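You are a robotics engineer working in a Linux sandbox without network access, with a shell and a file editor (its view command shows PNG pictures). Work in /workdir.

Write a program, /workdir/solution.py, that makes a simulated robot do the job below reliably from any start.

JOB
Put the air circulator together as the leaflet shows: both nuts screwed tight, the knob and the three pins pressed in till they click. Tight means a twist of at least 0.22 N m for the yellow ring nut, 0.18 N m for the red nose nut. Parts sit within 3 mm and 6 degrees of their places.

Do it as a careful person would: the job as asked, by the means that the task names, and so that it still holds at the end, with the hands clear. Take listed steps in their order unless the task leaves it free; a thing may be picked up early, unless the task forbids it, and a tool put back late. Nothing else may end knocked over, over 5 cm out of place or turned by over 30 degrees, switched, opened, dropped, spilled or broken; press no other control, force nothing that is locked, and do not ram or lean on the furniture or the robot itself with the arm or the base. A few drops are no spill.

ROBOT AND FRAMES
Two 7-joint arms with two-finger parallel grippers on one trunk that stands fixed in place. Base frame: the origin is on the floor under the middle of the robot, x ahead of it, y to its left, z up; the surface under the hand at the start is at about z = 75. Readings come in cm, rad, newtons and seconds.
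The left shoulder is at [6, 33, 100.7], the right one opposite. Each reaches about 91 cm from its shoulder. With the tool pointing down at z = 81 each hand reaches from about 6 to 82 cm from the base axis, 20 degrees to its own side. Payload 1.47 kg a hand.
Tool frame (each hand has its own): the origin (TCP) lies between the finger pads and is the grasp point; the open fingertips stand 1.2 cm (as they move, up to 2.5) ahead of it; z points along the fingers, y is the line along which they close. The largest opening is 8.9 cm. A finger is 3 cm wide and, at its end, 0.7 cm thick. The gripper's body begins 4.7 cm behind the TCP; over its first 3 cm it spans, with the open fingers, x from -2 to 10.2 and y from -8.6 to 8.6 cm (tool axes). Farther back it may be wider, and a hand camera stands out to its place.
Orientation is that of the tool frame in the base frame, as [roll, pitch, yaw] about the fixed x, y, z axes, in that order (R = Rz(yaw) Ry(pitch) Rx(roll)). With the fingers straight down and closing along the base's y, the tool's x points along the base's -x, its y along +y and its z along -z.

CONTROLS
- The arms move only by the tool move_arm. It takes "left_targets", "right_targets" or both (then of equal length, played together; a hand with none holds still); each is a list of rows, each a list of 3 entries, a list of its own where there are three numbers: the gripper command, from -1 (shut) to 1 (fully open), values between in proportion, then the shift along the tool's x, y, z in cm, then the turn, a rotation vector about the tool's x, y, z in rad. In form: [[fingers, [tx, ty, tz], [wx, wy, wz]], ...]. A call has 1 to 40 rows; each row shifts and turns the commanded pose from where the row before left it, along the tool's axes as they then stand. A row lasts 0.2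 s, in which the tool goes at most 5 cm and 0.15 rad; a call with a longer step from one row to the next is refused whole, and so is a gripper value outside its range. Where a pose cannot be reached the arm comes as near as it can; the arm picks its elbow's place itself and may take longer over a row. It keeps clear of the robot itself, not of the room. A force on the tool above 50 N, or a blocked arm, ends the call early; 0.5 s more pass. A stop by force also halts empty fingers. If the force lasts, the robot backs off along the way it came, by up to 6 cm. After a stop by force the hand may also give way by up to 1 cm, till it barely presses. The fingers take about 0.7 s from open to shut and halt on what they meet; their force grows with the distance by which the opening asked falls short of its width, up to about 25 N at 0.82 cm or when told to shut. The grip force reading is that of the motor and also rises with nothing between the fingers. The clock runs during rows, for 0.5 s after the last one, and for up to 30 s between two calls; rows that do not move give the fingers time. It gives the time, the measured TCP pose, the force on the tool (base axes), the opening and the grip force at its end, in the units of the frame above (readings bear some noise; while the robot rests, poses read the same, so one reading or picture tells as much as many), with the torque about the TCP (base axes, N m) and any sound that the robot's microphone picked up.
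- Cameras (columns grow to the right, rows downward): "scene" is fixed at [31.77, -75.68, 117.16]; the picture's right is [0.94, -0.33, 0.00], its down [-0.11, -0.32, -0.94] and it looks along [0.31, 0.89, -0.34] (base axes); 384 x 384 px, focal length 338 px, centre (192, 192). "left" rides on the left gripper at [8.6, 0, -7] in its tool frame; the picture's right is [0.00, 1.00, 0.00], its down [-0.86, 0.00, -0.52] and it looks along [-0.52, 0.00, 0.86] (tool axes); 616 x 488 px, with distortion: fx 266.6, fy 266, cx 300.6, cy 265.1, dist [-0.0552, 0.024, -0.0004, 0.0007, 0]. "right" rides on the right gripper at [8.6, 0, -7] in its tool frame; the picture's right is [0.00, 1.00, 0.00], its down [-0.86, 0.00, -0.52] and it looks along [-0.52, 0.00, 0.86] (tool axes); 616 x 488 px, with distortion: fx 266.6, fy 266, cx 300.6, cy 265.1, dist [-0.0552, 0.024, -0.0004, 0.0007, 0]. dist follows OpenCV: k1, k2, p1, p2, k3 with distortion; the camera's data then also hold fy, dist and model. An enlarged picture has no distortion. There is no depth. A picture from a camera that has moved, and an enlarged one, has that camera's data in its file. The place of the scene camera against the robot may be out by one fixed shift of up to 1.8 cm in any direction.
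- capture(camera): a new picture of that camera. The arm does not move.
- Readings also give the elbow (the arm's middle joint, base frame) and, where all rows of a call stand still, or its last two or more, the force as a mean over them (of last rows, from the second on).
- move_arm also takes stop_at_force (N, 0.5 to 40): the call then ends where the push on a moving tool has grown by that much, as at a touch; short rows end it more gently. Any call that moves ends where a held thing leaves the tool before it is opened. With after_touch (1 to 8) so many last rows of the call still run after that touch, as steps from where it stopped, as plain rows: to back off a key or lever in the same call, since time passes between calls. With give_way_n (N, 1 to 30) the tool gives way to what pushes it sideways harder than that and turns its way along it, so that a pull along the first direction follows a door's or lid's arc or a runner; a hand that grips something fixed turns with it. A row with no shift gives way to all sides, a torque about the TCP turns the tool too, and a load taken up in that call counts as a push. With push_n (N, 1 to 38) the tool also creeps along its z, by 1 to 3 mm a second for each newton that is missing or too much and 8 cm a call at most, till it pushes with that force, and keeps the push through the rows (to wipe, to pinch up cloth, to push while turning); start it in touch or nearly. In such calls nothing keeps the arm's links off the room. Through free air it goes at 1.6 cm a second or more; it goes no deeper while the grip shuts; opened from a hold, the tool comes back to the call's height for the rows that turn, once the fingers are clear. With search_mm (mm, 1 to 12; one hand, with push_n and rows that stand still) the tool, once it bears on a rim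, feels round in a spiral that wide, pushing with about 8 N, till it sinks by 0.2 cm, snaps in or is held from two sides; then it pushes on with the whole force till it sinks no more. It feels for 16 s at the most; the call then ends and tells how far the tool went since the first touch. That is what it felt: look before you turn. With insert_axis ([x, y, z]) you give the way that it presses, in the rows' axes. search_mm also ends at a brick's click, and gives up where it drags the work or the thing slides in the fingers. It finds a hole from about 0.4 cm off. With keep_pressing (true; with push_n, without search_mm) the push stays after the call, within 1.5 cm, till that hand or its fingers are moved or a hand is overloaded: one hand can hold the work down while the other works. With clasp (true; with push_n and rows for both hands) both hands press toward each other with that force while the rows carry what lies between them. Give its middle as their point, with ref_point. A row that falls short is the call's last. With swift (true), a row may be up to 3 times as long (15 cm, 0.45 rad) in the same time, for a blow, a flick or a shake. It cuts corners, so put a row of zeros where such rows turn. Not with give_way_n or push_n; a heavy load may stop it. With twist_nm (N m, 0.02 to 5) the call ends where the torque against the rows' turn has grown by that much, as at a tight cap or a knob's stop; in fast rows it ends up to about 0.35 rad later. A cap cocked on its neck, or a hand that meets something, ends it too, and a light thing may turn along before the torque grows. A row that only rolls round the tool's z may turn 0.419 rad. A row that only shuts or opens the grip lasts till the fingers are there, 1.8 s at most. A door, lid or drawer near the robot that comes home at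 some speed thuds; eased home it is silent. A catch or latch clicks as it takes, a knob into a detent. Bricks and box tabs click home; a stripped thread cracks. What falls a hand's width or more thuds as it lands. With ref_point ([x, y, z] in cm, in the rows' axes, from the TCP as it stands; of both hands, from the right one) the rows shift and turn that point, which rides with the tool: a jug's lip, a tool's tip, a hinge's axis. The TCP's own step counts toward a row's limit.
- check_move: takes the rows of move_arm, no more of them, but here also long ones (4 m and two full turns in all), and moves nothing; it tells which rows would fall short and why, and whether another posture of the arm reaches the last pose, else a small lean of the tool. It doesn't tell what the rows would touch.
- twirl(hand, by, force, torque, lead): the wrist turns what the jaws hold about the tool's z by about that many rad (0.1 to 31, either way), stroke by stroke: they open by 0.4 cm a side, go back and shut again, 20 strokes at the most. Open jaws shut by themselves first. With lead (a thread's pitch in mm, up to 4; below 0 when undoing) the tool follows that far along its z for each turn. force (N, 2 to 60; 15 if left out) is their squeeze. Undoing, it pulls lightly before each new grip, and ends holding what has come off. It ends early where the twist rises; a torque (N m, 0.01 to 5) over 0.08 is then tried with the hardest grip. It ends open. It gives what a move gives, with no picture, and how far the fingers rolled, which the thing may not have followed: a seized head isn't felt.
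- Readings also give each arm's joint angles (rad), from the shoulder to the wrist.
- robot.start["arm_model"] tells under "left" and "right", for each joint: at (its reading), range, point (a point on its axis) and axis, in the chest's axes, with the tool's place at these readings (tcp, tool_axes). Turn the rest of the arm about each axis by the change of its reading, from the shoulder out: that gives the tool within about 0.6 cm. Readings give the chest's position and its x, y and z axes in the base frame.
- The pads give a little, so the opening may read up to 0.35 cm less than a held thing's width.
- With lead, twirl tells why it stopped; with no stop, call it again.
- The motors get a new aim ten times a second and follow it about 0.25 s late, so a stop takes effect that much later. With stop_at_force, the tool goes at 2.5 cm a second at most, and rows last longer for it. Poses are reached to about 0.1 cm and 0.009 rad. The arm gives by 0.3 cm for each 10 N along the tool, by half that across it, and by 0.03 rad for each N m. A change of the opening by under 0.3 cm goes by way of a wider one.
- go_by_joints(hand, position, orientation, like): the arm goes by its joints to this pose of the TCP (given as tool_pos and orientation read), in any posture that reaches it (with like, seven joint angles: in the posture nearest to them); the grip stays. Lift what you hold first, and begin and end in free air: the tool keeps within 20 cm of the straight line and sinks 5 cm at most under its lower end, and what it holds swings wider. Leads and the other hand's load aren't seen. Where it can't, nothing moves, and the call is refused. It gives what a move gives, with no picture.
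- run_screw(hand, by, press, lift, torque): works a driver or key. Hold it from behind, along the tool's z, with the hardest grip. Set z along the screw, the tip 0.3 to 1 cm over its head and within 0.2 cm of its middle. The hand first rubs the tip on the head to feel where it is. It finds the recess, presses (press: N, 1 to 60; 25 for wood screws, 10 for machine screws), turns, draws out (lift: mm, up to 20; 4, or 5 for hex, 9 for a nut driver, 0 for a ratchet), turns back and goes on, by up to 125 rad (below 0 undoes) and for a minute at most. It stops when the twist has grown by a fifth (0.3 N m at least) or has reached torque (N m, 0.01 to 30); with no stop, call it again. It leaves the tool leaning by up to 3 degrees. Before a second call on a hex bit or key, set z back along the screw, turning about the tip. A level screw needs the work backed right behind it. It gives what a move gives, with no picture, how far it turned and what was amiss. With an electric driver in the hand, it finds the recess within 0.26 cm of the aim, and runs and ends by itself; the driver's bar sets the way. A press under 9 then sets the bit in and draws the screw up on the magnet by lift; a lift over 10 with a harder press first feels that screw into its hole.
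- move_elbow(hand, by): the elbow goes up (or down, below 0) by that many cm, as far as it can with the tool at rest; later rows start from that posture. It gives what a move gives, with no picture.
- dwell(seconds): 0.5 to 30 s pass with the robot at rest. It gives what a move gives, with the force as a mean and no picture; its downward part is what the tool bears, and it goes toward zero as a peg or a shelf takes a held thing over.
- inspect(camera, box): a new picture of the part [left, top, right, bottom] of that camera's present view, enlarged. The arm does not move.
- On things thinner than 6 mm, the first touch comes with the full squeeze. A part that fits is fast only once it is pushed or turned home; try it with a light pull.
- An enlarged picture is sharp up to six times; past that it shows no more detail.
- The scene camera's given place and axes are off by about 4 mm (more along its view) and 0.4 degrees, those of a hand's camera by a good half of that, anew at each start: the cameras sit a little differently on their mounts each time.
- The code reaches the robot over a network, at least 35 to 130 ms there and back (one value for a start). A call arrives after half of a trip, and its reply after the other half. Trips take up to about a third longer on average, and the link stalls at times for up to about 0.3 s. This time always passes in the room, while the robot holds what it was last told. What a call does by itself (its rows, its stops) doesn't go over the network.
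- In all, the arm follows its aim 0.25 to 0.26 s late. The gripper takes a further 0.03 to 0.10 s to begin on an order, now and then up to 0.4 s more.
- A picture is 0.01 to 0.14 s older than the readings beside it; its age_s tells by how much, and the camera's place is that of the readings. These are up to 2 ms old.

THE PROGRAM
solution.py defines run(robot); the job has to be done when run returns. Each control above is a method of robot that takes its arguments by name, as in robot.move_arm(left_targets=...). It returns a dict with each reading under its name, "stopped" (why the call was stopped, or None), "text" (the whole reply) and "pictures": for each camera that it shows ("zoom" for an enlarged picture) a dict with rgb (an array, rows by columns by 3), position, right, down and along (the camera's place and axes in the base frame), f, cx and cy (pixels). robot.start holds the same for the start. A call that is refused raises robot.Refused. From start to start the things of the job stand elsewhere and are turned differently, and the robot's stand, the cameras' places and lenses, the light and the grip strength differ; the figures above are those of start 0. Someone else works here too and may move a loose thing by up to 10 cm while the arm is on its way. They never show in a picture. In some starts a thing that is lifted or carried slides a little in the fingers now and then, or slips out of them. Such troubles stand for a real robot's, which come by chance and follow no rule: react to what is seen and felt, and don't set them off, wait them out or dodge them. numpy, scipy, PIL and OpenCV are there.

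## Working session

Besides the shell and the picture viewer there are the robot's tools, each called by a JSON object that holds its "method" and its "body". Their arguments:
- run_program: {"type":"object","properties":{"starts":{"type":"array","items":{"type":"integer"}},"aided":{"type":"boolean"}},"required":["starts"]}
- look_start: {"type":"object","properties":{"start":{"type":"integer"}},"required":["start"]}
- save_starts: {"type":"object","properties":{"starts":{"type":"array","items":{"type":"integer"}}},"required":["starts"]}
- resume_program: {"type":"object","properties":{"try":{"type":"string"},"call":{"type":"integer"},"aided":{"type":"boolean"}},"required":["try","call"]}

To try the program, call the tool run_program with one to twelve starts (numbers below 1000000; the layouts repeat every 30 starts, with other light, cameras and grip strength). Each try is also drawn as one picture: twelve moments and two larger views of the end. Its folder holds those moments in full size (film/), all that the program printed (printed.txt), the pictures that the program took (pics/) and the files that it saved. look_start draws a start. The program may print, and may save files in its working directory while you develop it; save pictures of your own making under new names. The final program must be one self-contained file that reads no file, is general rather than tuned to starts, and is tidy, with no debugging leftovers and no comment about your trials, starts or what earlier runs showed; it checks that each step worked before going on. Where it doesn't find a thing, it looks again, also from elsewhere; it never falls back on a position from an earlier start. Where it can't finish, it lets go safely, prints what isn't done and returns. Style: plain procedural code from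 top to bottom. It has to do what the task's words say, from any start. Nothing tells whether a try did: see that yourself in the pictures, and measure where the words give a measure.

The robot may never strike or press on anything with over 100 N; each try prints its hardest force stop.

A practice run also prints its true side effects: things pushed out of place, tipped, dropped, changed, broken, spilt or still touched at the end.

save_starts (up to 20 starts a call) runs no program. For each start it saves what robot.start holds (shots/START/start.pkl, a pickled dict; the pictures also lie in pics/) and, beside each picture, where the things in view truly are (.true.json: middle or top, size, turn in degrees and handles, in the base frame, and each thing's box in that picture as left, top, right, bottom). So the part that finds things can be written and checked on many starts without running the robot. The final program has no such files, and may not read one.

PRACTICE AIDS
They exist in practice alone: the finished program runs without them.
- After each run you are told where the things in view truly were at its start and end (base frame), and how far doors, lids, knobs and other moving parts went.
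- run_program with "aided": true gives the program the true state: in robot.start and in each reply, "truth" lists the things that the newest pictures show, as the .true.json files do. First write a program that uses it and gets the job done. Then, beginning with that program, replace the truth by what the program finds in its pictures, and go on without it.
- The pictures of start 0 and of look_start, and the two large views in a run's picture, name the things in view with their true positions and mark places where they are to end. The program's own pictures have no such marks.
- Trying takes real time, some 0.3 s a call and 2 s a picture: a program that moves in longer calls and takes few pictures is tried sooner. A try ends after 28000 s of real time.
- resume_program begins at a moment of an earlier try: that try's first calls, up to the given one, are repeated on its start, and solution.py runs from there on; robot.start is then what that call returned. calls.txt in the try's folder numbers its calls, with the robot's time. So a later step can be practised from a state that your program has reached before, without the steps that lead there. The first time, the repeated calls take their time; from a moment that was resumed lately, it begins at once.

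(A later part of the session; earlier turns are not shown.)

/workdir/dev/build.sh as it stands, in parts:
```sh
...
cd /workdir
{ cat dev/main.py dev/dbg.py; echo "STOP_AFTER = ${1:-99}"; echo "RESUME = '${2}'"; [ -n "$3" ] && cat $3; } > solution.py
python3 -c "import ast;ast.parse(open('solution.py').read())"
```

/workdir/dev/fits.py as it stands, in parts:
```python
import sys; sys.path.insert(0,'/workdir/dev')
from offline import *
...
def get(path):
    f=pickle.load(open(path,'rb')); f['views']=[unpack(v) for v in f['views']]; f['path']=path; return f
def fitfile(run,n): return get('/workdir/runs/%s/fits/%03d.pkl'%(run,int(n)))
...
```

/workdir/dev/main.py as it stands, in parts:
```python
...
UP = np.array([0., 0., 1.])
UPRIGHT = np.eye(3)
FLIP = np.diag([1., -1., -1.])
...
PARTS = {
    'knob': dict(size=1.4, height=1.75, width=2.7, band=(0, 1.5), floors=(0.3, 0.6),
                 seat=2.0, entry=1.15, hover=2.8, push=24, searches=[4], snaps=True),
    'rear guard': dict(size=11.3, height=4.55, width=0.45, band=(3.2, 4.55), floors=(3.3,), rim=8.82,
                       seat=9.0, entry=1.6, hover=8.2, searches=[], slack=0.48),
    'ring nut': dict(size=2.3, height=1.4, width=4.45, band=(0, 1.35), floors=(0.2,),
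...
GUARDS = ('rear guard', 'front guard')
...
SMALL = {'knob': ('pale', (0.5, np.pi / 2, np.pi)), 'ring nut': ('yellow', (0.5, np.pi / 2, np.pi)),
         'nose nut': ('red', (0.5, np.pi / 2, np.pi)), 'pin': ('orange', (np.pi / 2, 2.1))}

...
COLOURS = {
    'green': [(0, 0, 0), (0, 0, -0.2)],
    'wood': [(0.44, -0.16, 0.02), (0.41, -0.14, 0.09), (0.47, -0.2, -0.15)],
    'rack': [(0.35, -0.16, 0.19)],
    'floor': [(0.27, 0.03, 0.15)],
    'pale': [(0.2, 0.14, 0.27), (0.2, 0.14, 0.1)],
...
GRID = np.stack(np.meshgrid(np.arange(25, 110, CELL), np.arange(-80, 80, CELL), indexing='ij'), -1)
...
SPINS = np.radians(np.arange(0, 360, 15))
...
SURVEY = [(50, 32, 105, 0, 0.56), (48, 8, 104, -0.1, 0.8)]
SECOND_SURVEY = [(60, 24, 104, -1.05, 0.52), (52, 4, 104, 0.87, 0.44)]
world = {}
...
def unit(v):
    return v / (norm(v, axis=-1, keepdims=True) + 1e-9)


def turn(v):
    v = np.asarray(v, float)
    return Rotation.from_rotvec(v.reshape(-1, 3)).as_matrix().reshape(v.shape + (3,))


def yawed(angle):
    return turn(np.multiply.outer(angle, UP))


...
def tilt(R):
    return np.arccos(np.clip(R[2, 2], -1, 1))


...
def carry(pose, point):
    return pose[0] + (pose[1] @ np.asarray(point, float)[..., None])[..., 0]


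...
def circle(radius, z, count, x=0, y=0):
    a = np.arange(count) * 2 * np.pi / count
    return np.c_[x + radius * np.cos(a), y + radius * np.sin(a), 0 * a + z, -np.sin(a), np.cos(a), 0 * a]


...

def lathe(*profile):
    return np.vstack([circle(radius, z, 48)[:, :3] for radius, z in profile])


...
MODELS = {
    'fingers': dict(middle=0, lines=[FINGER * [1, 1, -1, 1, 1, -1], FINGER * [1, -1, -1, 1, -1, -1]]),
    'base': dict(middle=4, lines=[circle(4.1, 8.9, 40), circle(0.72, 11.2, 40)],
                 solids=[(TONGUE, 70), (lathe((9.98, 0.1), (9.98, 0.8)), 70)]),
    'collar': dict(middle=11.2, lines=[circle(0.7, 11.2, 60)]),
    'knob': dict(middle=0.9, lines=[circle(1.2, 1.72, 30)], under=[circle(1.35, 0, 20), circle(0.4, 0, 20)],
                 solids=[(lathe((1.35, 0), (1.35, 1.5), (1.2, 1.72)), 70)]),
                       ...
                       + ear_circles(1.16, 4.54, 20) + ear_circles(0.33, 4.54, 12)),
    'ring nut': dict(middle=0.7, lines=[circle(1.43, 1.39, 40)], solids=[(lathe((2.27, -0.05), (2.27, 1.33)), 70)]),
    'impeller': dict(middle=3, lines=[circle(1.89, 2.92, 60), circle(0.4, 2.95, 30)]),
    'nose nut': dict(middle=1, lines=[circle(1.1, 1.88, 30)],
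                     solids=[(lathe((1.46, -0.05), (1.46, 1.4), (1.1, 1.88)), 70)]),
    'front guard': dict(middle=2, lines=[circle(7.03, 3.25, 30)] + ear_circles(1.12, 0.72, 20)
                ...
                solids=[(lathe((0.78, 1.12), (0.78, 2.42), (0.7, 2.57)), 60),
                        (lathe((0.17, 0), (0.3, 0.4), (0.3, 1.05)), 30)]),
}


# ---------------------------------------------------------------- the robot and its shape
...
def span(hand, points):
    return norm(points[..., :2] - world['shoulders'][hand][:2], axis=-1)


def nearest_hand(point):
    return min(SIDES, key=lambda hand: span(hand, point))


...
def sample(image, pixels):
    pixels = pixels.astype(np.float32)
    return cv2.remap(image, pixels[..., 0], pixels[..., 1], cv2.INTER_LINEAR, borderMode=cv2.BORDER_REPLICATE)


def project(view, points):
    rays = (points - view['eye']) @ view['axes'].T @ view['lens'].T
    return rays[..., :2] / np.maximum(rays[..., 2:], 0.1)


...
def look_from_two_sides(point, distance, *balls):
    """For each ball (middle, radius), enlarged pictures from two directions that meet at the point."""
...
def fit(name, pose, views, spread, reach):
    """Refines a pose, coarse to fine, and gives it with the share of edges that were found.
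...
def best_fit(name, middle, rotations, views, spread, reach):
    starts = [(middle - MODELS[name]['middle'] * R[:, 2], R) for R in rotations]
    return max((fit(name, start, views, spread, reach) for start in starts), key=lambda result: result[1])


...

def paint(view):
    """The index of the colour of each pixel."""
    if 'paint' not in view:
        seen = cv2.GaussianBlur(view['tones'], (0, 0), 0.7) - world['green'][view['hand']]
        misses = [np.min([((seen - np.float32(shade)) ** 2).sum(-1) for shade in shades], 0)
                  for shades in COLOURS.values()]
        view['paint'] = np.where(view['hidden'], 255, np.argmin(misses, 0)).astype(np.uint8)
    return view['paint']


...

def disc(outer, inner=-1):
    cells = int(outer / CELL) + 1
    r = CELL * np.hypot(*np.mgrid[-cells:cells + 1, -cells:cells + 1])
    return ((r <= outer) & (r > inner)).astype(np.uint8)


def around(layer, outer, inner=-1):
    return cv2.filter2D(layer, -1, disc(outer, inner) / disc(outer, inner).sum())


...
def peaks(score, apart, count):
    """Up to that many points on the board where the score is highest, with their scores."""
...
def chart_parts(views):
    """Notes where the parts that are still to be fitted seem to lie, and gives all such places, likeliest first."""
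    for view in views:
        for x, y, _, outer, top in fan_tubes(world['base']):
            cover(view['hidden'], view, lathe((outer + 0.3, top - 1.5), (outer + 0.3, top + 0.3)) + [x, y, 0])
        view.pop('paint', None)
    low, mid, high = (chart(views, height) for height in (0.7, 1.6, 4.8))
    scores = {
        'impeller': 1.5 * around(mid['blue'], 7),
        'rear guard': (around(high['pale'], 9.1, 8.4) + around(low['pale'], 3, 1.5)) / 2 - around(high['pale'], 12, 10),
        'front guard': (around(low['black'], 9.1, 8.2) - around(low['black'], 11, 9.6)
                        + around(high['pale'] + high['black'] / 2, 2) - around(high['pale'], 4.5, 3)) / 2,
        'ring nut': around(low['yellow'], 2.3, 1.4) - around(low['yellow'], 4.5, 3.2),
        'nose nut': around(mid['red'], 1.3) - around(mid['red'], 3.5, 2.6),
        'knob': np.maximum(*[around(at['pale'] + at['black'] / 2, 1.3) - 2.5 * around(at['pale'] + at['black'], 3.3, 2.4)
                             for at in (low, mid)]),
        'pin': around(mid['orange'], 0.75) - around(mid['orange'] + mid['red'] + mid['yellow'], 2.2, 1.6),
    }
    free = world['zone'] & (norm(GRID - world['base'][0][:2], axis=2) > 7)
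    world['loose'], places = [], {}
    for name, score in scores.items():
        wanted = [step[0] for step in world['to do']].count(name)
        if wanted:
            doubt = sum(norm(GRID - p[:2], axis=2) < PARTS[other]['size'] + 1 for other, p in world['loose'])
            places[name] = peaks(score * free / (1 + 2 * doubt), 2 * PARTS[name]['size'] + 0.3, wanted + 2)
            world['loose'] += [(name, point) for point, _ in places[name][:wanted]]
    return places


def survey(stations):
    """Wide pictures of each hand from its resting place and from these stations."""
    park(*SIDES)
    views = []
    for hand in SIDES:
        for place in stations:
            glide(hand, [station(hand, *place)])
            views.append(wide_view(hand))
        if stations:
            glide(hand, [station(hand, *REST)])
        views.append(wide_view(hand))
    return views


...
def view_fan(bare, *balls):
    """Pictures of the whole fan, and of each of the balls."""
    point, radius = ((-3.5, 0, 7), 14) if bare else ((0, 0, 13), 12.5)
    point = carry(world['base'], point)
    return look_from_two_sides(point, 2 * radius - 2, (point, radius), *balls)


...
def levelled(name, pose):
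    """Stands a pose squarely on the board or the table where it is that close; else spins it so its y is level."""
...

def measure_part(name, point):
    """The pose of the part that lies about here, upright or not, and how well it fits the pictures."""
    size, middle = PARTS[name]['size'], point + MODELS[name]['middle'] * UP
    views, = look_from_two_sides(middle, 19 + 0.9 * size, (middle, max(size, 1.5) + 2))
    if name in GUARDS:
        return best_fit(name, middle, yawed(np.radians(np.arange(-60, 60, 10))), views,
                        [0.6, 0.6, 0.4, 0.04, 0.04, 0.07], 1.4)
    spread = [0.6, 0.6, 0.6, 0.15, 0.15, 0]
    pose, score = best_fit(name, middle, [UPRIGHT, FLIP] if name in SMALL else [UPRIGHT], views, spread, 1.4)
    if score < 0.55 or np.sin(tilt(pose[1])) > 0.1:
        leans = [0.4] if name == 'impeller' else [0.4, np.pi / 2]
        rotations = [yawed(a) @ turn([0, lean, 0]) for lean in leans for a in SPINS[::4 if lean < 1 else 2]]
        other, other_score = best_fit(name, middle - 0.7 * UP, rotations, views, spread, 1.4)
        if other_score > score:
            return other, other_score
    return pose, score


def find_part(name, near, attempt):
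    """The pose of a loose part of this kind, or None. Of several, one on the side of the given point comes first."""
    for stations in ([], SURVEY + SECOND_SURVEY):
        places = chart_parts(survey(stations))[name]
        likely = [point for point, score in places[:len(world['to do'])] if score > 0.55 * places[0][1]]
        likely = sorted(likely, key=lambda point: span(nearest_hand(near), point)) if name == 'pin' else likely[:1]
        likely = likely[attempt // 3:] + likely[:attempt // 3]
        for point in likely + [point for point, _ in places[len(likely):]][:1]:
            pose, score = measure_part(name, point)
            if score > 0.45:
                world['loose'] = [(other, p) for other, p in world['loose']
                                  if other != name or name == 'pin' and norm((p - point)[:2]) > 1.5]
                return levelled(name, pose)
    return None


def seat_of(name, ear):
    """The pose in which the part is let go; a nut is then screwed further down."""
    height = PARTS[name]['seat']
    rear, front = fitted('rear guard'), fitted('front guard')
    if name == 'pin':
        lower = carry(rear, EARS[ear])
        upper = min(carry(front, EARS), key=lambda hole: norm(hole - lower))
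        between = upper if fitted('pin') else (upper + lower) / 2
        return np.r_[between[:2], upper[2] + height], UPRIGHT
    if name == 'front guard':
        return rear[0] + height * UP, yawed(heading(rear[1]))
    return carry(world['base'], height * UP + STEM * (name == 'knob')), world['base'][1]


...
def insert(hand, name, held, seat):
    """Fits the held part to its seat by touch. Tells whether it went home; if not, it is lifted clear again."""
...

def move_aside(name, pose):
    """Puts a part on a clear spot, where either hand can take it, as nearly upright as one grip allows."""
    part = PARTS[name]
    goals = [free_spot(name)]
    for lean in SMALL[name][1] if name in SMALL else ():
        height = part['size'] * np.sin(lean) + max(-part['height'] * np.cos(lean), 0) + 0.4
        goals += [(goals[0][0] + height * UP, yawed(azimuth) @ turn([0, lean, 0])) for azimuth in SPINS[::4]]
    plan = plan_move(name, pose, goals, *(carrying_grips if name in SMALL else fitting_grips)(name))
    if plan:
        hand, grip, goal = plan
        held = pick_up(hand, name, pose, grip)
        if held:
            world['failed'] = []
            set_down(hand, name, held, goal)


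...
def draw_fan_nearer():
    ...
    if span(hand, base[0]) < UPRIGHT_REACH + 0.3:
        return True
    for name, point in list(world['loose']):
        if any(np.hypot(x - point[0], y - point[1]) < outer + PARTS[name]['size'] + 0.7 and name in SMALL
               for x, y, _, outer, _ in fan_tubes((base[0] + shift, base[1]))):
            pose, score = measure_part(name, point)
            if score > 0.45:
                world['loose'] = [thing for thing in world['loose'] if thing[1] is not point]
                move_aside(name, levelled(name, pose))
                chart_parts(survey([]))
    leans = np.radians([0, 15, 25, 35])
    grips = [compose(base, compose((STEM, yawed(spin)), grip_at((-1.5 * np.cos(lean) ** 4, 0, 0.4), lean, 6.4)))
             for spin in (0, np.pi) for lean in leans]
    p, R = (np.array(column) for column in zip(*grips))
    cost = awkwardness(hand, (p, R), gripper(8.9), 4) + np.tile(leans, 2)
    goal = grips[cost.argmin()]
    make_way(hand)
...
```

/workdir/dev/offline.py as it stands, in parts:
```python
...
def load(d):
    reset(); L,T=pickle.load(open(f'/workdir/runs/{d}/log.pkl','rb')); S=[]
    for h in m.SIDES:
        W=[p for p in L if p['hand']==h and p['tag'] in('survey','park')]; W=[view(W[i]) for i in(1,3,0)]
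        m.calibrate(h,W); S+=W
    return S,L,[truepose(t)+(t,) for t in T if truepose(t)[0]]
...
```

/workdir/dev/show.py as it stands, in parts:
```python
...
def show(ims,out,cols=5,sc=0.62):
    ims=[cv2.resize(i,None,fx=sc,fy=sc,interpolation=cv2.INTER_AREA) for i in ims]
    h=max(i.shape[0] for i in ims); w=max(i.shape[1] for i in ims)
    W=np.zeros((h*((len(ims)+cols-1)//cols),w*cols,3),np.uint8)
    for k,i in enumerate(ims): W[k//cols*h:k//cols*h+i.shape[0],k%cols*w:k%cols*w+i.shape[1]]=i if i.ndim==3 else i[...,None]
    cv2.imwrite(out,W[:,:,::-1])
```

```bash
cd /workdir && dev/lg 024_start40 | grep -v chart | sed -E 's/moved \[[^]]*\] //; s/J[-0-9.,]+ //' | cut -c1-180
```

```text
 14 19.1 fingers [-0.04 -0.19 0.] 0.95
 14 19.1 fingers [0.37 -0.16 -0.35] 0.94
 18 33.2 fit#1 track_fan base score 0.66 [61.53 -0.56 75.89] tilt 0.0 yaw 0.2 | err [-0.07 -0.06 -0.01] yaw 0 tilt 0
 26 55.1 fit#2 measure_part nose nut score 0.82 [40.42 -38.18 77.22] tilt 179.6 yaw 0.0 | err [0.01 0.02 1.32] yaw -15 tilt 0
 26 55.1 plan nose nut R-125 grip [0. 1.23 -1.36] roll 1.1>-0.3 stretch 25>59 lean 55>35 goal tilt 90
 28 65.3 fit#3 pick_up nose nut score 0.90 [40.44 -38.22 77.21] tilt 179.6 yaw -35.7 | err [0.03 -0.01 1.31] yaw -15 tilt 0
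 33 71.2 < pick_up [-0.4 0. 1.83]
 33 71.2 > set_down right nose nut [-0.4 0. 1.83] [53.75 -18.5 77.8]
 35 76.9 fit#4 measure_in_hand nose nut score 0.80 [53.68 -18.54 80.66] tilt 93.3 yaw 9.1 | err [-0.64 -0.19 1.76] yaw 15 tilt 90
 37 80.2 move_ r 6 stop=2 [55.07 -18.09 78.83] F [-0.5 0.1 -0.3] w 2.81 STOP5: TOUCH
 39 83.9 < set_down None
 48 102.9 fit#5 measure_part nose nut score 0.41 [53.55 -18.45 77.78] tilt 177.2 yaw 0.0 | err [-0.19 -0.05 2.48] yaw 6 tilt 86
 48 102.9 fit#6 measure_part nose nut score 0.83 [52.81 -18.72 77.01] tilt 85.8 yaw 8.4 | err [0.02 -0.08 1.71] yaw 6 tilt 86
 48 102.9 plan nose nut R+125 grip [-1.88 0. 0.02] roll -0.0>-0.3 stretch 28>57 lean 39>29 goal tilt 154
 50 112.9 fit#7 pick_up nose nut score 0.83 [52.8 -18.74 77.] tilt 85.9 yaw 14.8 | err [0.02 -0.1 1.7] yaw 6 tilt 86
 55 119.4 < pick_up [-1.03 0. 1.47]
 55 119.4 > set_down right nose nut [-1.03 0. 1.47] [53.75 -18.5 78.66]
 57 123.4 fit#8 measure_in_hand nose nut score 0.87 [53.79 -18.55 81.64] tilt 154.0 yaw 14.9 | err [-0.21 -0.06 2.44] yaw 79 tilt 154
 59 126.8 move_ r 6 stop=2 [55.21 -17.98 78.83] F [0.1 -0.2 1.] w 2.84 STOP5: TOUCH
 61 130.5 < set_down None
 69 145.6 fit#9 measure_part nose nut score 0.78 [54.76 -18.08 77.77] tilt 179.2 yaw 0.0 | err [-0.03 0.02 1.87] yaw 83 tilt 180
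 77 163.2 fit#10 measure_part ring nut score 0.86 [47.13 38.33 75.92] tilt 0.7 yaw -0.0 | err [0.03 -0.06 0.02] yaw -85 tilt 0
 77 163.2 plan ring nut R+55 grip [-0.65 -0.65 2.53] roll -0.3>1.6 stretch 59>42 lean 55>35 goal tilt 90
 81 180.7 fit#11 pick_up ring nut score 0.88 [47.14 38.31 75.89] tilt 0.0 yaw -0.0 | err [0.04 -0.09 -0.01] yaw -85 tilt 0
 86 187.5 < pick_up [-1.62 -0. 2.19]
 86 187.5 > set_down right ring nut [-1.62 -0. 2.19] [47.75 -10.75 78.6]
 88 192.4 fit#12 measure_in_hand ring nut score 0.81 [47.81 -10.74 81.16] tilt 90.2 yaw -31.9 | err [0.09 -0.03 3.16] yaw 164 tilt 90
 90 195.6 move_ r 6 stop=2 [50.24 -11.37 79.19] F [-0.5 0.2 0.8] w 4.58 STOP5: TOUCH
 92 199.3 < set_down None
 101 217.3 fit#13 measure_part ring nut score 0.14 [49.43 -12.79 76.86] tilt 176.8 yaw 0.0 | err [1.1 -1.32 1.86] yaw 165 tilt 90
 101 217.3 fit#14 measure_part ring nut score 0.37 [48.91 -12.03 75.14] tilt 92.3 yaw -29.8 | err [-0.05 -0.32 0.14] yaw 165 tilt 90
 128 267.2 fit#15 measure_part ring nut score 0.18 [47.89 -11.77 76.39] tilt 6.1 yaw -0.2 | err [-0.38 -0.21 1.39] yaw 165 tilt 90
 128 267.2 fit#16 measure_part ring nut score 0.40 [46.94 -11.68 76.28] tilt 92.4 yaw 141.2 | err [-0.69 -0.39 1.28] yaw 165 tilt 90
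 136 288.8 fit#17 measure_part ring nut score 0.08 [49.07 -12.68 77.47] tilt 178.6 yaw 0.0 | err [0.76 -1.17 2.47] yaw 165 tilt 90
 136 288.8 fit#18 measure_part ring nut score 0.29 [47.27 -12.26 75.94] tilt 97.3 yaw 157.5 | err [-0.39 -1.03 0.94] yaw 165 tilt 90
 140 299.9 fit#19 measure_part ring nut score 0.11 [47.56 -9.49 76.89] tilt 171.6 yaw 0.4 | err [-0.66 1.95 1.89] yaw 165 tilt 90
 140 299.9 fit#20 measure_part ring nut score 0.22 [47.28 -10.77 76.6] tilt 98.3 yaw -105.0 | err [-0.86 1.4 1.6] yaw 165 tilt 90
 167 352.1 fit#21 measure_part ring nut score 0.16 [48.03 -11.46 76.92] tilt 175.8 yaw -0.2 | err [-0.26 -0.01 1.92] yaw 165 tilt 90
 167 352.1 fit#22 measure_part ring nut score 0.47 [49.44 -12.23 76.27] tilt 89.3 yaw -160.6 | err [0.47 -0.54 1.27] yaw 165 tilt 90
 175 375.8 fit#23 measure_part knob score 0.82 [45.26 -37.69 75.94] tilt 0.2 yaw 0.0 | err [0.06 -0.1 0.04] yaw 102 tilt 0
 175 375.8 plan knob L+55 grip [-1.19 0.32 2.84] roll 0.8>-1.4 stretch 62>43 lean 55>35 goal tilt 90
 178 388.5 fit#24 pick_up knob score 0.88 [45.21 -37.66 75.88] tilt 0.0 yaw 0.0 | err [0.01 -0.06 -0.02] yaw 102 tilt 0
 181 393.6 < pick_up [-1.59 0. 2.66]
 181 393.6 > set_down left knob [-1.59 0. 2.66] [42.75 6.25 77.7]
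 183 400.4 fit#25 measure_in_hand knob score 0.81 [42.83 6.27 80.38] tilt 86.9 yaw 63.3 | err [0.1 0.01 1.68] yaw 60 tilt 90
 186 404.4 move_ l 6 stop=2 [41.21 3.84 78.81] F [-0.8 -0.4 0.4] w 2.64 STOP4: TOUCH
 188 408.1 < set_down None
 196 427.0 fit#26 measure_part knob score 0.23 [42.4 5.45 76.23] tilt 3.0 yaw 0.1 | err [0.06 -0.07 0.83] yaw 48 tilt 85
 196 427.0 fit#27 measure_part knob score 0.87 [42.72 6.15 77.15] tilt 85.0 yaw -129.0 | err [-0.03 -0.1 1.75] yaw 48 tilt 85
 196 427.0 plan knob R-105 grip [-1.89 0. 0.24] roll 0.2>0.2 stretch 55>31 lean 20>49 goal tilt 154
 199 442.8 fit#28 pick_up knob score 0.64 [42.72 6.24 77.14] tilt 85.0 yaw -120.5 | err [-0.02 -0.01 1.74] yaw 48 tilt 85
 202 447.6 < pick_up [0.68 0. 1.69]
 202 447.6 > set_down right knob [0.68 0. 1.69] [42.75 6.25 78.48]
 204 451.4 fit#29 measure_in_hand knob score 0.68 [42.74 6.24 81.47] tilt 154.1 yaw 45.0 | err [-0.03 -0.03 2.27] yaw 110 tilt 155
 206 454.6 move_ r 6 stop=2 [41.59 5. 78.67] F [-0.2 -0.4 1.] w 2.68 STOP5: TOUCH
 208 458.3 < set_down None
 217 481.6 fit#30 measure_part knob score 0.82 [42.21 5.54 77.59] tilt 179.6 yaw 0.0 | err [0.01 -0.07 1.69] yaw 112 tilt 180
 224 498.8 fit#31 measure_part pin score 0.96 [44.8 -28.46 79.71] tilt 179.7 yaw 0.0 | err [0.01 0.15 3.81] yaw 67 tilt 0
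 224 498.8 plan pin NONE
```

```bash
cd /workdir && python3 dev/fits.py 024_start40 2 9 14 22 30 31
```

```text
(no output)
```

View /tmp/a.png

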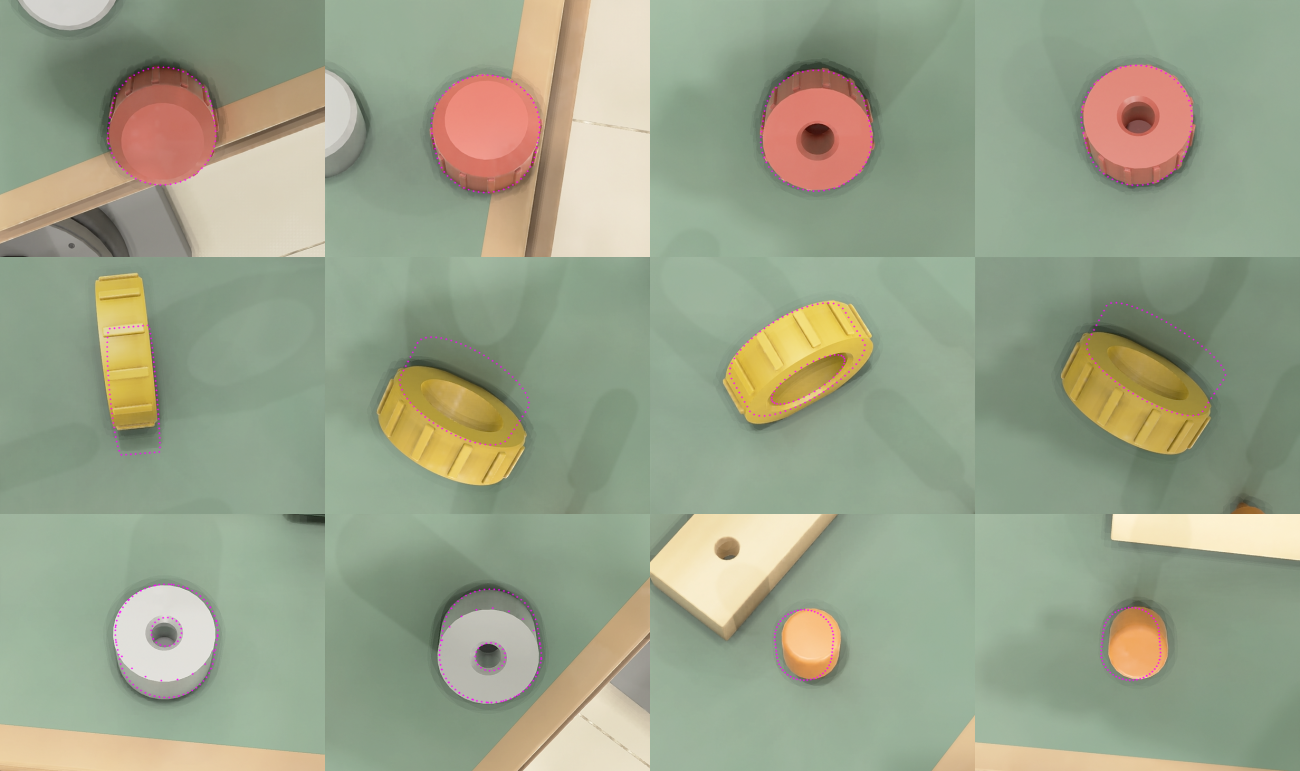

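```bash
cd /workdir && python3 - <<'EOF'
import sys; sys.path.insert(0,'/workdir/dev')
from fits import *
ims=[]
for n,k in ((14,1),(22,0),(16,0),(16,1),(20,0),(10,0)):
    f=fitfile('024_start40',n); v=f['views'][k]
    t=f['truth'][1].copy(); t[2]=78.1 if n>10 else 76.6
    u=m.project(v,t); s=2.0
    R=fitfile('024_start40',12)['result'][0][1]
    im=cv2.warpAffine(v['rgb'],np.array([[s*.7,0,215-s*.7*u[0]],[0,s*.7,215-s*.7*u[1]]]),(430,430),flags=cv2.INTER_CUBIC)
    cv2.putText(im,'%d/%d top side %.2f'%(n,k,m.unit(v['eye']-t)@(R[:,2] if n>10 else m.UP)),(5,20),0,.6,(255,0,0),2); ims.append(im)
show(ims,'/tmp/a.png',3,1)
EOF
```

```text
(no output)
```

View /tmp/a.png

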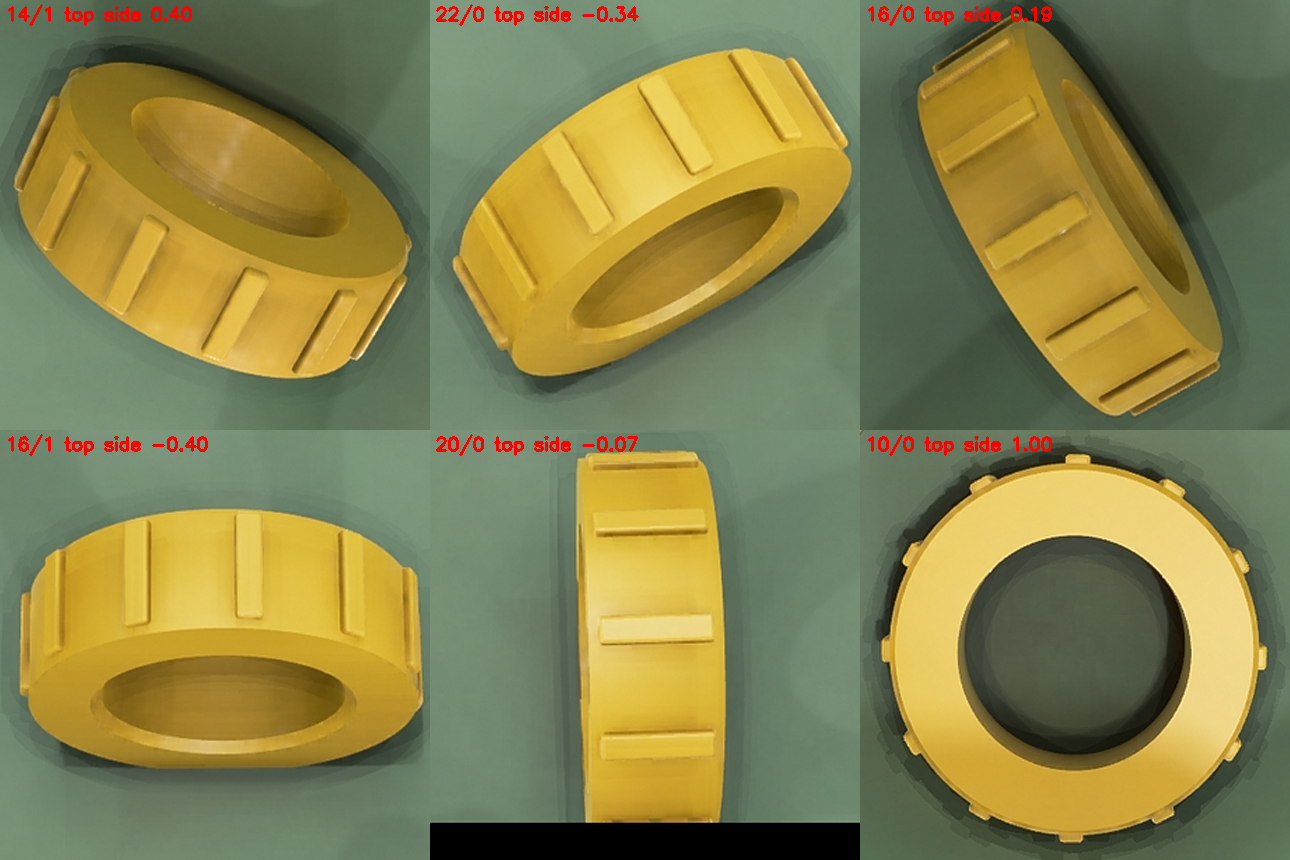

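```bash
cd /workdir && python3 - <<'EOF'
import sys; sys.path.insert(0,'/workdir/dev')
from fits import *
PAL=np.zeros((256,3),np.uint8); PAL[:10]=[(60,140,80),(150,100,60),(240,200,120),(200,190,170),(255,255,255),(0,0,0),(0,80,255),(255,0,0),(255,130,0),(255,255,0)]; PAL[255]=90
ims=[]
for run,w,n in (('022_start14',18,18),('024_start40',227,26),('024_start40',227,5)):
    world.update(pickle.load(open(glob.glob('/workdir/runs/%s/world_*.pkl'%run)[0],'rb')))
    for v in fitfile(run,n)['views']: ims+=[v['rgb'],PAL[m.paint(v)]]
show(ims,'/tmp/a.png',4,.55)
EOF
```

```text
(no output)
```

View /tmp/a.png

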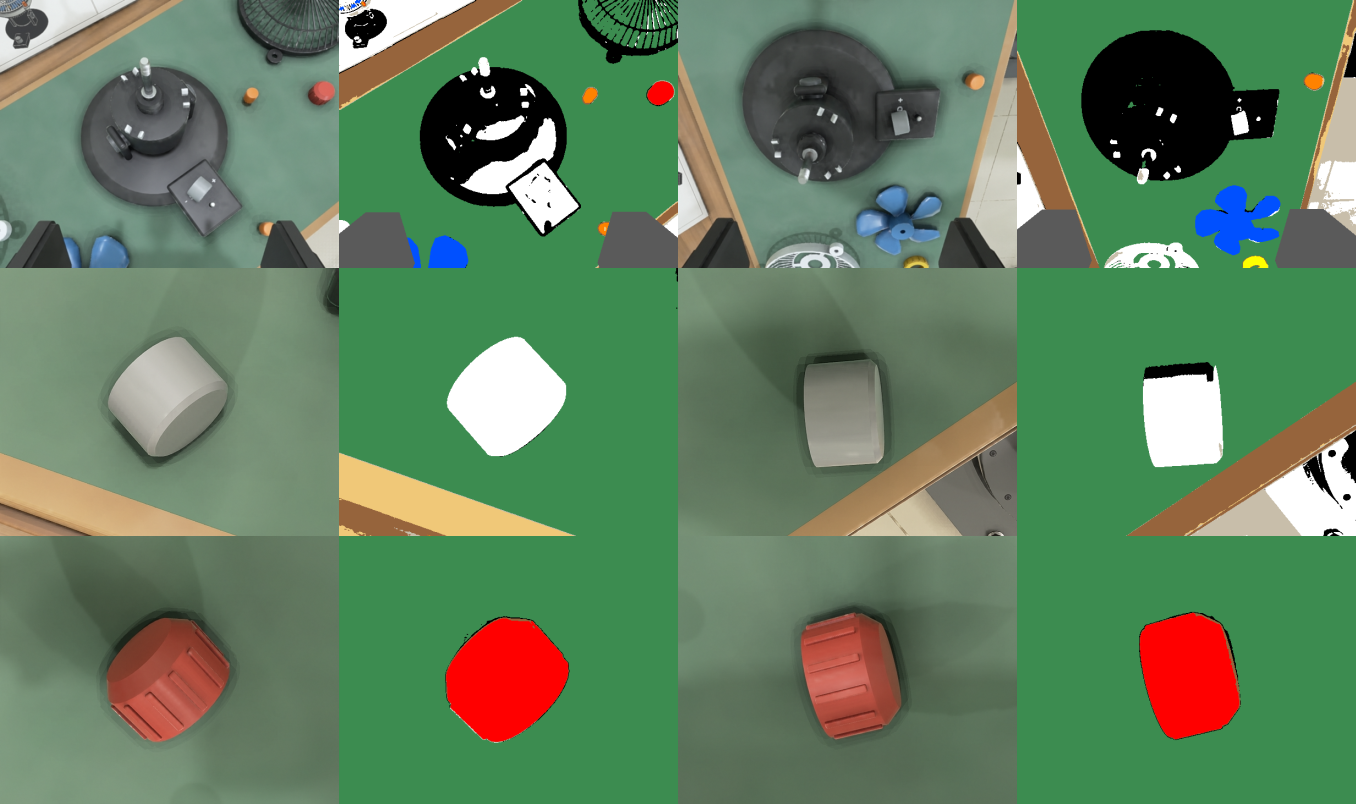

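```bash
cd /workdir && python3 - <<'EOF'
import sys; sys.path.insert(0,'/workdir/dev')
from fits import *
def radii(v,pose,z,rs):
    a=np.linspace(0,2*np.pi,90,endpoint=False)
    P=np.stack([rs[:,None]*np.cos(a),rs[:,None]*np.sin(a),0*rs[:,None]*a+z],-1)
    t=m.sample(cv2.GaussianBlur(v['tones'],(0,0),.8),m.project(v,m.carry(pose,P)))
    e=np.median(np.linalg.norm(t[2:]-t[:-2],axis=2),1); r=rs[1:-1]
    return [(round(r[i],2),round(float(e[i]),3)) for i in range(1,len(r)-1) if e[i]>e[i-1] and e[i]>=e[i+1] and e[i]>0.012]
m.MODELS['nose nut']['under']=[m.circle(1.42,0,20),m.circle(.55,0,20)]
m.MODELS['knob']['under']=[m.circle(1.35,0,20),m.circle(.48,0,20)]
m.MODELS['ring nut']['under']=[m.circle(1.55,0,30),m.circle(2.2,0,30)]
for run,n,name in (('024_start40',9,'nose nut'),('024_start40',30,'knob'),('022_start14',6,'knob')):
    f=fitfile(run,n)
    for v in f['views']:
        p,s=m.best_fit(name,f['truth'][1]+.9*m.UP,[m.FLIP],[v],[.3,.3,.01,.01,.01,0],.8)
        print(name,round(s,2),p[0],radii(v,p,0,np.arange(.1,1.7,.015)))
R=fitfile('024_start40',12)['result'][0][1]
for n,k in ((22,0),(16,1)):
    f=fitfile('024_start40',n); v=f['views'][k]
    p,s=m.best_fit('ring nut',np.array([48.3,-11.5,78.05]),[R],[v],[.3,.3,.01,.05,.05,0],.8)
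    print('ring',round(s,2),p[0],radii(v,p,0,np.arange(1,2.5,.015)),radii(v,p,0.13,np.arange(1,1.7,.015)))
EOF
```

```text
nose nut 0.7 [ 54.82 -18.1   77.8 ] [(np.float64(0.2), 0.027), (np.float64(0.31), 0.028), (np.float64(0.43), 0.139), (np.float64(0.58), 0.056), (np.float64(1.48), 0.285), (np.float64(1.6), 0.013), (np.float64(1.64), 0.014)]
nose nut 0.7 [ 54.76 -18.13  77.8 ] [(np.float64(0.18), 0.025), (np.float64(0.2), 0.025), (np.float64(0.26), 0.029), (np.float64(0.32), 0.025), (np.float64(0.43), 0.144), (np.float64(0.55), 0.136), (np.float64(1.48), 0.207), (np.float64(1.58), 0.014), (np.float64(1.62), 0.013), (np.float64(1.64), 0.013)]
knob 0.87 [42.13  5.59 77.7 ] [(np.float64(0.18), 0.036), (np.float64(0.31), 0.069), (np.float64(0.37), 0.017), (np.float64(0.49), 0.083), (np.float64(1.34), 0.251), (np.float64(1.56), 0.012), (np.float64(1.6), 0.017)]
knob 0.84 [42.26  5.57 77.7 ] [(np.float64(0.18), 0.022), (np.float64(0.31), 0.052), (np.float64(0.36), 0.027), (np.float64(0.49), 0.061), (np.float64(1.34), 0.252), (np.float64(1.6), 0.02)]
knob 0.89 [46.99 13.44 77.7 ] [(np.float64(0.19), 0.016), (np.float64(0.31), 0.049), (np.float64(0.36), 0.024), (np.float64(0.49), 0.057), (np.float64(1.34), 0.221), (np.float64(1.48), 0.013), (np.float64(1.52), 0.014), (np.float64(1.6), 0.019)]
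knob 0.88 [46.95 13.38 77.7 ] [(np.float64(0.18), 0.028), (np.float64(0.22), 0.025), (np.float64(0.31), 0.074), (np.float64(0.37), 0.018), (np.float64(0.49), 0.074), (np.float64(1.34), 0.209), (np.float64(1.6), 0.016)]
ring 0.65 [ 47.59 -11.42  77.9 ] [(np.float64(1.13), 0.028), (np.float64(1.24), 0.016), (np.float64(1.39), 0.028), (np.float64(1.46), 0.037), (np.float64(1.55), 0.034), (np.float64(2.27), 0.077), (np.float64(2.33), 0.083)] [(np.float64(1.15), 0.023), (np.float64(1.19), 0.024), (np.float64(1.22), 0.023), (np.float64(1.25), 0.018), (np.float64(1.3), 0.015), (np.float64(1.42), 0.025), (np.float64(1.46), 0.042), (np.float64(1.52), 0.022)]
ring 0.6 [ 47.6  -11.39  77.9 ] [(np.float64(1.04), 0.02), (np.float64(1.1), 0.026), (np.float64(1.13), 0.028), (np.float64(1.24), 0.018), (np.float64(1.33), 0.02), (np.float64(1.42), 0.028), (np.float64(1.49), 0.053), (np.float64(1.55), 0.05), (np.float64(2.21), 0.055), (np.float64(2.29), 0.074), (np.float64(2.41), 0.023)] [(np.float64(1.1), 0.021), (np.float64(1.15), 0.02), (np.float64(1.25), 0.024), (np.float64(1.3), 0.028), (np.float64(1.34), 0.037), (np.float64(1.42), 0.063)]
```

```bash
cd /workdir && python3 - <<'EOF'
s=open('dev/main.py').read()
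def rep(a,b,n=1):
    global s
    assert s.count(a)==n,(s.count(a),a)
    s=s.replace(a,b)
rep('''def lathe(*profile):''','''def mouth(outer, inner):
    return [circle(outer, 0, 30), circle(inner, outer - inner, 30)]


def lathe(*profile):''')
rep("under=[circle(1.35, 0, 20), circle(0.4, 0, 20)],","under=mouth(0.49, 0.31),")
rep("""    'ring nut': dict(middle=0.7, lines=[circle(1.43, 1.39, 40)], solids=[(lathe((2.27, -0.05), (2.27, 1.33)), 70)]),
""","""    'ring nut': dict(middle=0.7, lines=[circle(1.43, 1.39, 40)], under=mouth(1.55, 1.42),
                     solids=[(lathe((2.27, -0.05), (2.27, 1.33)), 70)]),
""")
rep("lines=[circle(1.1, 1.88, 30)],\n","lines=[circle(1.1, 1.88, 30)], under=mouth(0.56, 0.43),\n")
rep("""                        (lathe((0.17, 0), (0.3, 0.4), (0.3, 1.05)), 30)]),
}
""","""                        (lathe((0.17, 0), (0.3, 0.4), (0.3, 1.05)), 30)]),
}
MODELS.update({name + ' mouth': dict(middle=0, lines=[], under=model.get('under', [])) for name, model in MODELS.items()})
""")
a=s.index('def paint(view):'); b=s.index('def disc(')
s=s[:a]+'''def unlikeness(view, colour):
    """For each pixel, the squared distance of its tones from the nearest shade of the colour."""
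    seen = cv2.GaussianBlur(view['tones'], (0, 0), 0.7) - world['green'][view['hand']]
    return np.min([((seen - np.float32(shade)) ** 2).sum(-1) for shade in COLOURS[colour]], 0)


def flatten(view, image, height):
    """The image as it falls on a level plane over the board, with zeros where the view shows nothing."""
    pixels = project(view, np.insert(GRID, 2, world['level'] + height, axis=2)).astype(np.float32)
    return cv2.remap(image * (1 - view['hidden']), pixels[..., 0], pixels[..., 1], cv2.INTER_NEAREST)


def chart(views, height):
    """For each colour, the share of the views that show it at each cell of a level plane over the board."""
    counts = np.zeros((len(COLOURS),) + GRID.shape[:2], np.float32)
    for view in views:
        if 'colours' not in view:
            view['colours'] = np.argmin([unlikeness(view, colour) for colour in COLOURS], 0).astype(np.uint8) + 1
        counts += flatten(view, view['colours'], height) == 1 + np.arange(len(COLOURS))[:, None, None]
    return dict(zip(COLOURS, counts / np.maximum(counts.sum(0), 1)))


'''+s[b:]
rep("        view.pop('paint', None)\n","")
rep('''def survey(stations):''','''def locate(name, views, heights):
    """The points at these heights where all the views show a spot like this small part, likeliest first."""
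    size = PARTS[name]['size']
    images = [np.exp(-unlikeness(view, SMALL[name][0]) / 0.02) for view in views]
    spots, points = [], []
    for height in heights if views else []:
        layers = [flatten(view, image, height) for view, image in zip(views, images)]
        score = np.min([around(layer, size) - around(layer, size + 1.6, size + 0.7) for layer in layers], 0)
        spots += [(point + height * UP, value) for point, value in peaks(score, 3, 4)]
    for point, _ in sorted(spots, key=lambda spot: -spot[1]):
        if all(norm((point - other)[:2]) > 2 for other in points):
            points.append(point)
    return points


def survey(stations):''')
a=s.index('def measure_part('); b=s.index('def seat_of(')
s=s[:a]+'''def right_way_round(name, pose, views):
    """The pose, turned end for end if the mouth of the part's bore shows at the other end."""
    turned = carry(pose, sum(PARTS[name]['band']) * UP), pose[1] @ FLIP
    own, other = (fit(name + ' mouth', end, views, [0.15, 0.15, 0.15, 0.03, 0.03, 0], 0.4)[1] for end in (pose, turned))
    return fit(name, turned, views, [0.2, 0.2, 0.2, 0.05, 0.05, 0], 0.5)[0] if other > max(own, 0.57) else pose


def measure_part(name, middle):
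    """The pose of the part whose middle is about here, upright or not, or None."""
    size = PARTS[name]['size']
    views, = look_from_two_sides(middle, 19 + 0.9 * size, (middle, max(size, 1.5) + 2))
    spread = [0.6, 0.6, 0.4, 0.04, 0.04, 0.07] if name in GUARDS else [0.6, 0.6, 0.6, 0.15, 0.15, 0]
    rotations = yawed(np.radians(np.arange(-60, 60, 10))) if name in GUARDS else [UPRIGHT]
    pose, score = best_fit(name, middle, rotations, views, spread, 1.4)
    if name not in GUARDS and (score < 0.55 or tilt(pose[1]) > 0.1):
        rotations = [UPRIGHT, *yawed(SPINS[::4]) @ turn([0, 0.4, 0])]
        if name in SMALL:
            rotations += [*yawed(SPINS[::2]) @ turn([0, np.pi / 2, 0]), FLIP]
            middle = (locate(name, views, middle[2] - world['level'] + np.arange(-2.5, 3, 0.4)) + [middle])[0]
        other = best_fit(name, middle, rotations, views, spread, 1.4)
        pose, score = other if other[1] > score else (pose, score)
    return levelled(name, right_way_round(name, pose, views)) if score > 0.45 else None


def places_on_board(name, near, attempt, stations):
    """Where to look for the middle of a part. Of several pins, one on the side of the given point comes first."""
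    places = chart_parts(survey(stations))[name]
    likely = [point for point, score in places[:len(world['to do'])] if score > 0.55 * places[0][1]]
    likely = sorted(likely, key=lambda point: span(nearest_hand(near), point)) if name == 'pin' else likely[:1]
    likely = likely[attempt // 4:] + likely[:attempt // 4] + [point for point, _ in places[len(likely):]][:1]
    return [point + MODELS[name]['middle'] * UP for point in likely]


def places_on_fan(name):
    """Where to look for the middle of a small part that has fallen on the fan or close beside it."""
    if name not in SMALL:
        return []
    taken = [carry(world['base'], pose[0]) for other, pose in world['fitted'] if other == name]
    points = locate(name, view_fan(True)[0], np.arange(0.7, 17 if world['fitted'] else 5, 0.6))
    return [point for point in points if norm((point - world['base'][0])[:2]) < 17
            and all(norm(point - 2 * UP - other) > 1.5 for other in taken)][:3]


def find_part(name, near, attempt):
    """The pose of a loose part of this kind, or None."""
    for stations in ([], None, SURVEY + SECOND_SURVEY, None):
        for middle in places_on_fan(name) if stations is None else places_on_board(name, near, attempt, stations):
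            pose = measure_part(name, middle)
            if pose:
                world['loose'] = [(other, p) for other, p in world['loose']
                                  if other != name or name == 'pin' and norm((p - middle)[:2]) > 1.5]
                return pose
    return None


'''+s[b:]
rep('''            pose, score = measure_part(name, point)
            if score > 0.45:
''','''            pose = measure_part(name, point + MODELS[name]['middle'] * UP)
            if pose:
''')
rep("move_aside(name, levelled(name, pose))","move_aside(name, pose)")
rep("'pin': ('orange', (np.pi / 2, 2.1))}","'pin': ('orange', (np.pi / 2,))}")
open('dev/main.py','w').write(s)
EOF
cat > /tmp/t3.py <<'EOF'
import sys; sys.path.insert(0,'/workdir/dev')
from fits import *
from multiprocessing import Pool
def one(path):
    f=get(path); name=f['name']; pose=f['result'][0]
    turned=m.carry(pose,sum(m.PARTS[name]['band'])*m.UP),pose[1]@m.FLIP
    a,b=(m.fit(name+' mouth',e,f['views'],[.15,.15,.15,.03,.03,0],.4)[1] for e in (pose,turned))
    return name,path.split('/')[-3][:12],path[-7:-4],round(f['result'][1],2),round(np.degrees(m.tilt(pose[1]))),f['truth'] and f['truth'][3],round(a,2),round(b,2)
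paths=[]
for p in sorted(glob.glob('/workdir/runs/02*/fits/*.pkl')):
    f=pickle.load(open(p,'rb'))
    if f['who']=='measure_part' and f['name'] in('knob','ring nut','nose nut') and f['result'][1]>.45: paths.append(p)
R=Pool(2).map(one,paths)
for n in ('knob','ring nut','nose nut'):
    print(n,'upright: other =',sorted(r[7] for r in R if r[0]==n and r[4]<10 and r[5] is not None and r[5]<10))
for r in R:
    if r[4]>=10 or r[5] is None or r[5]>=10: print(r)
for run,n,name,hs in (('022_start14',18,'knob',np.arange(.7,5,.6)),('022_start14',12,'knob',np.arange(.7,5,.6)),('022_start14',18,'pin',np.arange(.7,17,.6)),('022_start14',18,'nose nut',np.arange(.7,17,.6)),('024_start40',13,'ring nut',.7+np.arange(-2.5,3,.4)),('024_start40',17,'ring nut',.7+np.arange(-2.5,3,.4)),('024_start40',26,'knob',.9+np.arange(-2.5,3,.4)),('024_start40',5,'nose nut',1+np.arange(-2.5,3,.4))):
    world.update(pickle.load(open(glob.glob('/workdir/runs/%s/world_*.pkl'%run)[0],'rb')))
    f=fitfile(run,n); t=time.time(); print(run,n,name,np.array(m.locate(name,f['views'],hs)).round(1).tolist(),f['truth'][1],round(time.time()-t,1))
EOF
python3 /tmp/t3.py
```

```text
knob upright: other = [0.0, 0.0, 0.0, 0.0, 0.0, 0.0, 0.0, 0.0, 0.0, 0.0, 0.0, 0.0, 0.0, 0.0, 0.0, 0.0, 0.01]
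ring nut upright: other = [0.42, 0.43, 0.43, 0.45, 0.47, 0.48, 0.49, 0.49, 0.49, 0.49, 0.5, 0.5, 0.5, 0.52, 0.52, 0.53]
nose nut upright: other = [0.01, 0.01, 0.01, 0.01, 0.01, 0.01, 0.01, 0.02, 0.02, 0.02, 0.02, 0.02, 0.02, 0.02, 0.02, 0.02, 0.03, 0.04, 0.04, 0.09]
('nose nut', '021_start1', '022', 0.74, 20, 21, 0.0, 0.01)
('nose nut', '021_start1', '023', 0.75, 20, 21, 0.0, 0.01)
('knob', '022_start14', '006', 0.67, 0, 180, 0.0, 0.62)
('knob', '022_start14', '014', 0.65, 0, 180, 0.0, 0.6)
('nose nut', '024_start40', '002', 0.82, 180, 0, 0.01, 0.0)
('nose nut', '024_start40', '006', 0.83, 86, 86, 0.0, 0.21)
('nose nut', '024_start40', '009', 0.78, 179, 180, 0.85, 0.0)
('ring nut', '024_start40', '022', 0.47, 89, 90, 0.13, 0.63)
('knob', '024_start40', '027', 0.87, 85, 85, 0.0, 0.13)
('knob', '024_start40', '030', 0.82, 180, 180, 0.59, 0.0)
022_start14 18 knob [[87.9, 21.5, 76.6], [85.9, 20.9, 79.0], [87.1, 17.7, 76.6], [84.5, 16.4, 79.6], [56.1, 12.6, 79.0], [56.0, 10.6, 80.8], [65.2, 10.9, 76.6], [66.9, 13.6, 80.8]] [66.  11.  75.9] 1.2
022_start14 12 knob [[87.9, 21.5, 76.6], [85.9, 20.8, 79.0], [86.6, 17.6, 77.2], [84.5, 16.4, 79.6], [56.0, 12.0, 76.6], [66.8, 13.5, 80.8], [65.0, 10.4, 77.8]] [66.  11.  75.9] 1.1
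022_start14 18 pin [[47.5, 7.2, 76.6]] [66.  11.  75.9] 2.2
022_start14 18 nose nut [] [66.  11.  75.9] 2.7
024_start40 13 ring nut [[48.0, -10.3, 76.1]] [ 48.3 -11.5  75. ] 1.4
024_start40 17 ring nut [[47.8, -11.2, 76.9]] [ 48.3 -11.5  75. ] 1.7
024_start40 26 knob [[42.2, 5.7, 76.7]] [42.3  5.5 75.4] 1.4
024_start40 5 nose nut [[53.4, -18.6, 76.8]] [ 53.7 -18.4  75.3] 1.5
```

```bash
cd /workdir && python3 - <<'EOF'
import sys; sys.path.insert(0,'/workdir/dev')
from fits import *
ims=[]
for run,n,name,pts in (('022_start14',18,'knob',[(56.1,11.2,79.1),(56.1,12.6,79)]),('024_start40',13,'ring nut',[(48.3,-11.5,78)]),('024_start40',17,'ring nut',[(48.3,-11.5,78)])):
    world.update(pickle.load(open(glob.glob('/workdir/runs/%s/world_*.pkl'%run)[0],'rb')))
    for v in fitfile(run,n)['views']:
        im=v['rgb'].copy(); L=np.dstack([(255*np.exp(-m.unlikeness(v,m.SMALL[name][0])/.02)).astype(np.uint8)]*3)
        for p,c in zip(pts,((255,0,0),(0,0,255))):
            for i in (im,L): cv2.circle(i,tuple(int(x) for x in m.project(v,np.array(p))),4,c,-1)
        ims+=[im,L]
show(ims,'/tmp/a.png',4,.55)
EOF
```

```text
(no output)
```

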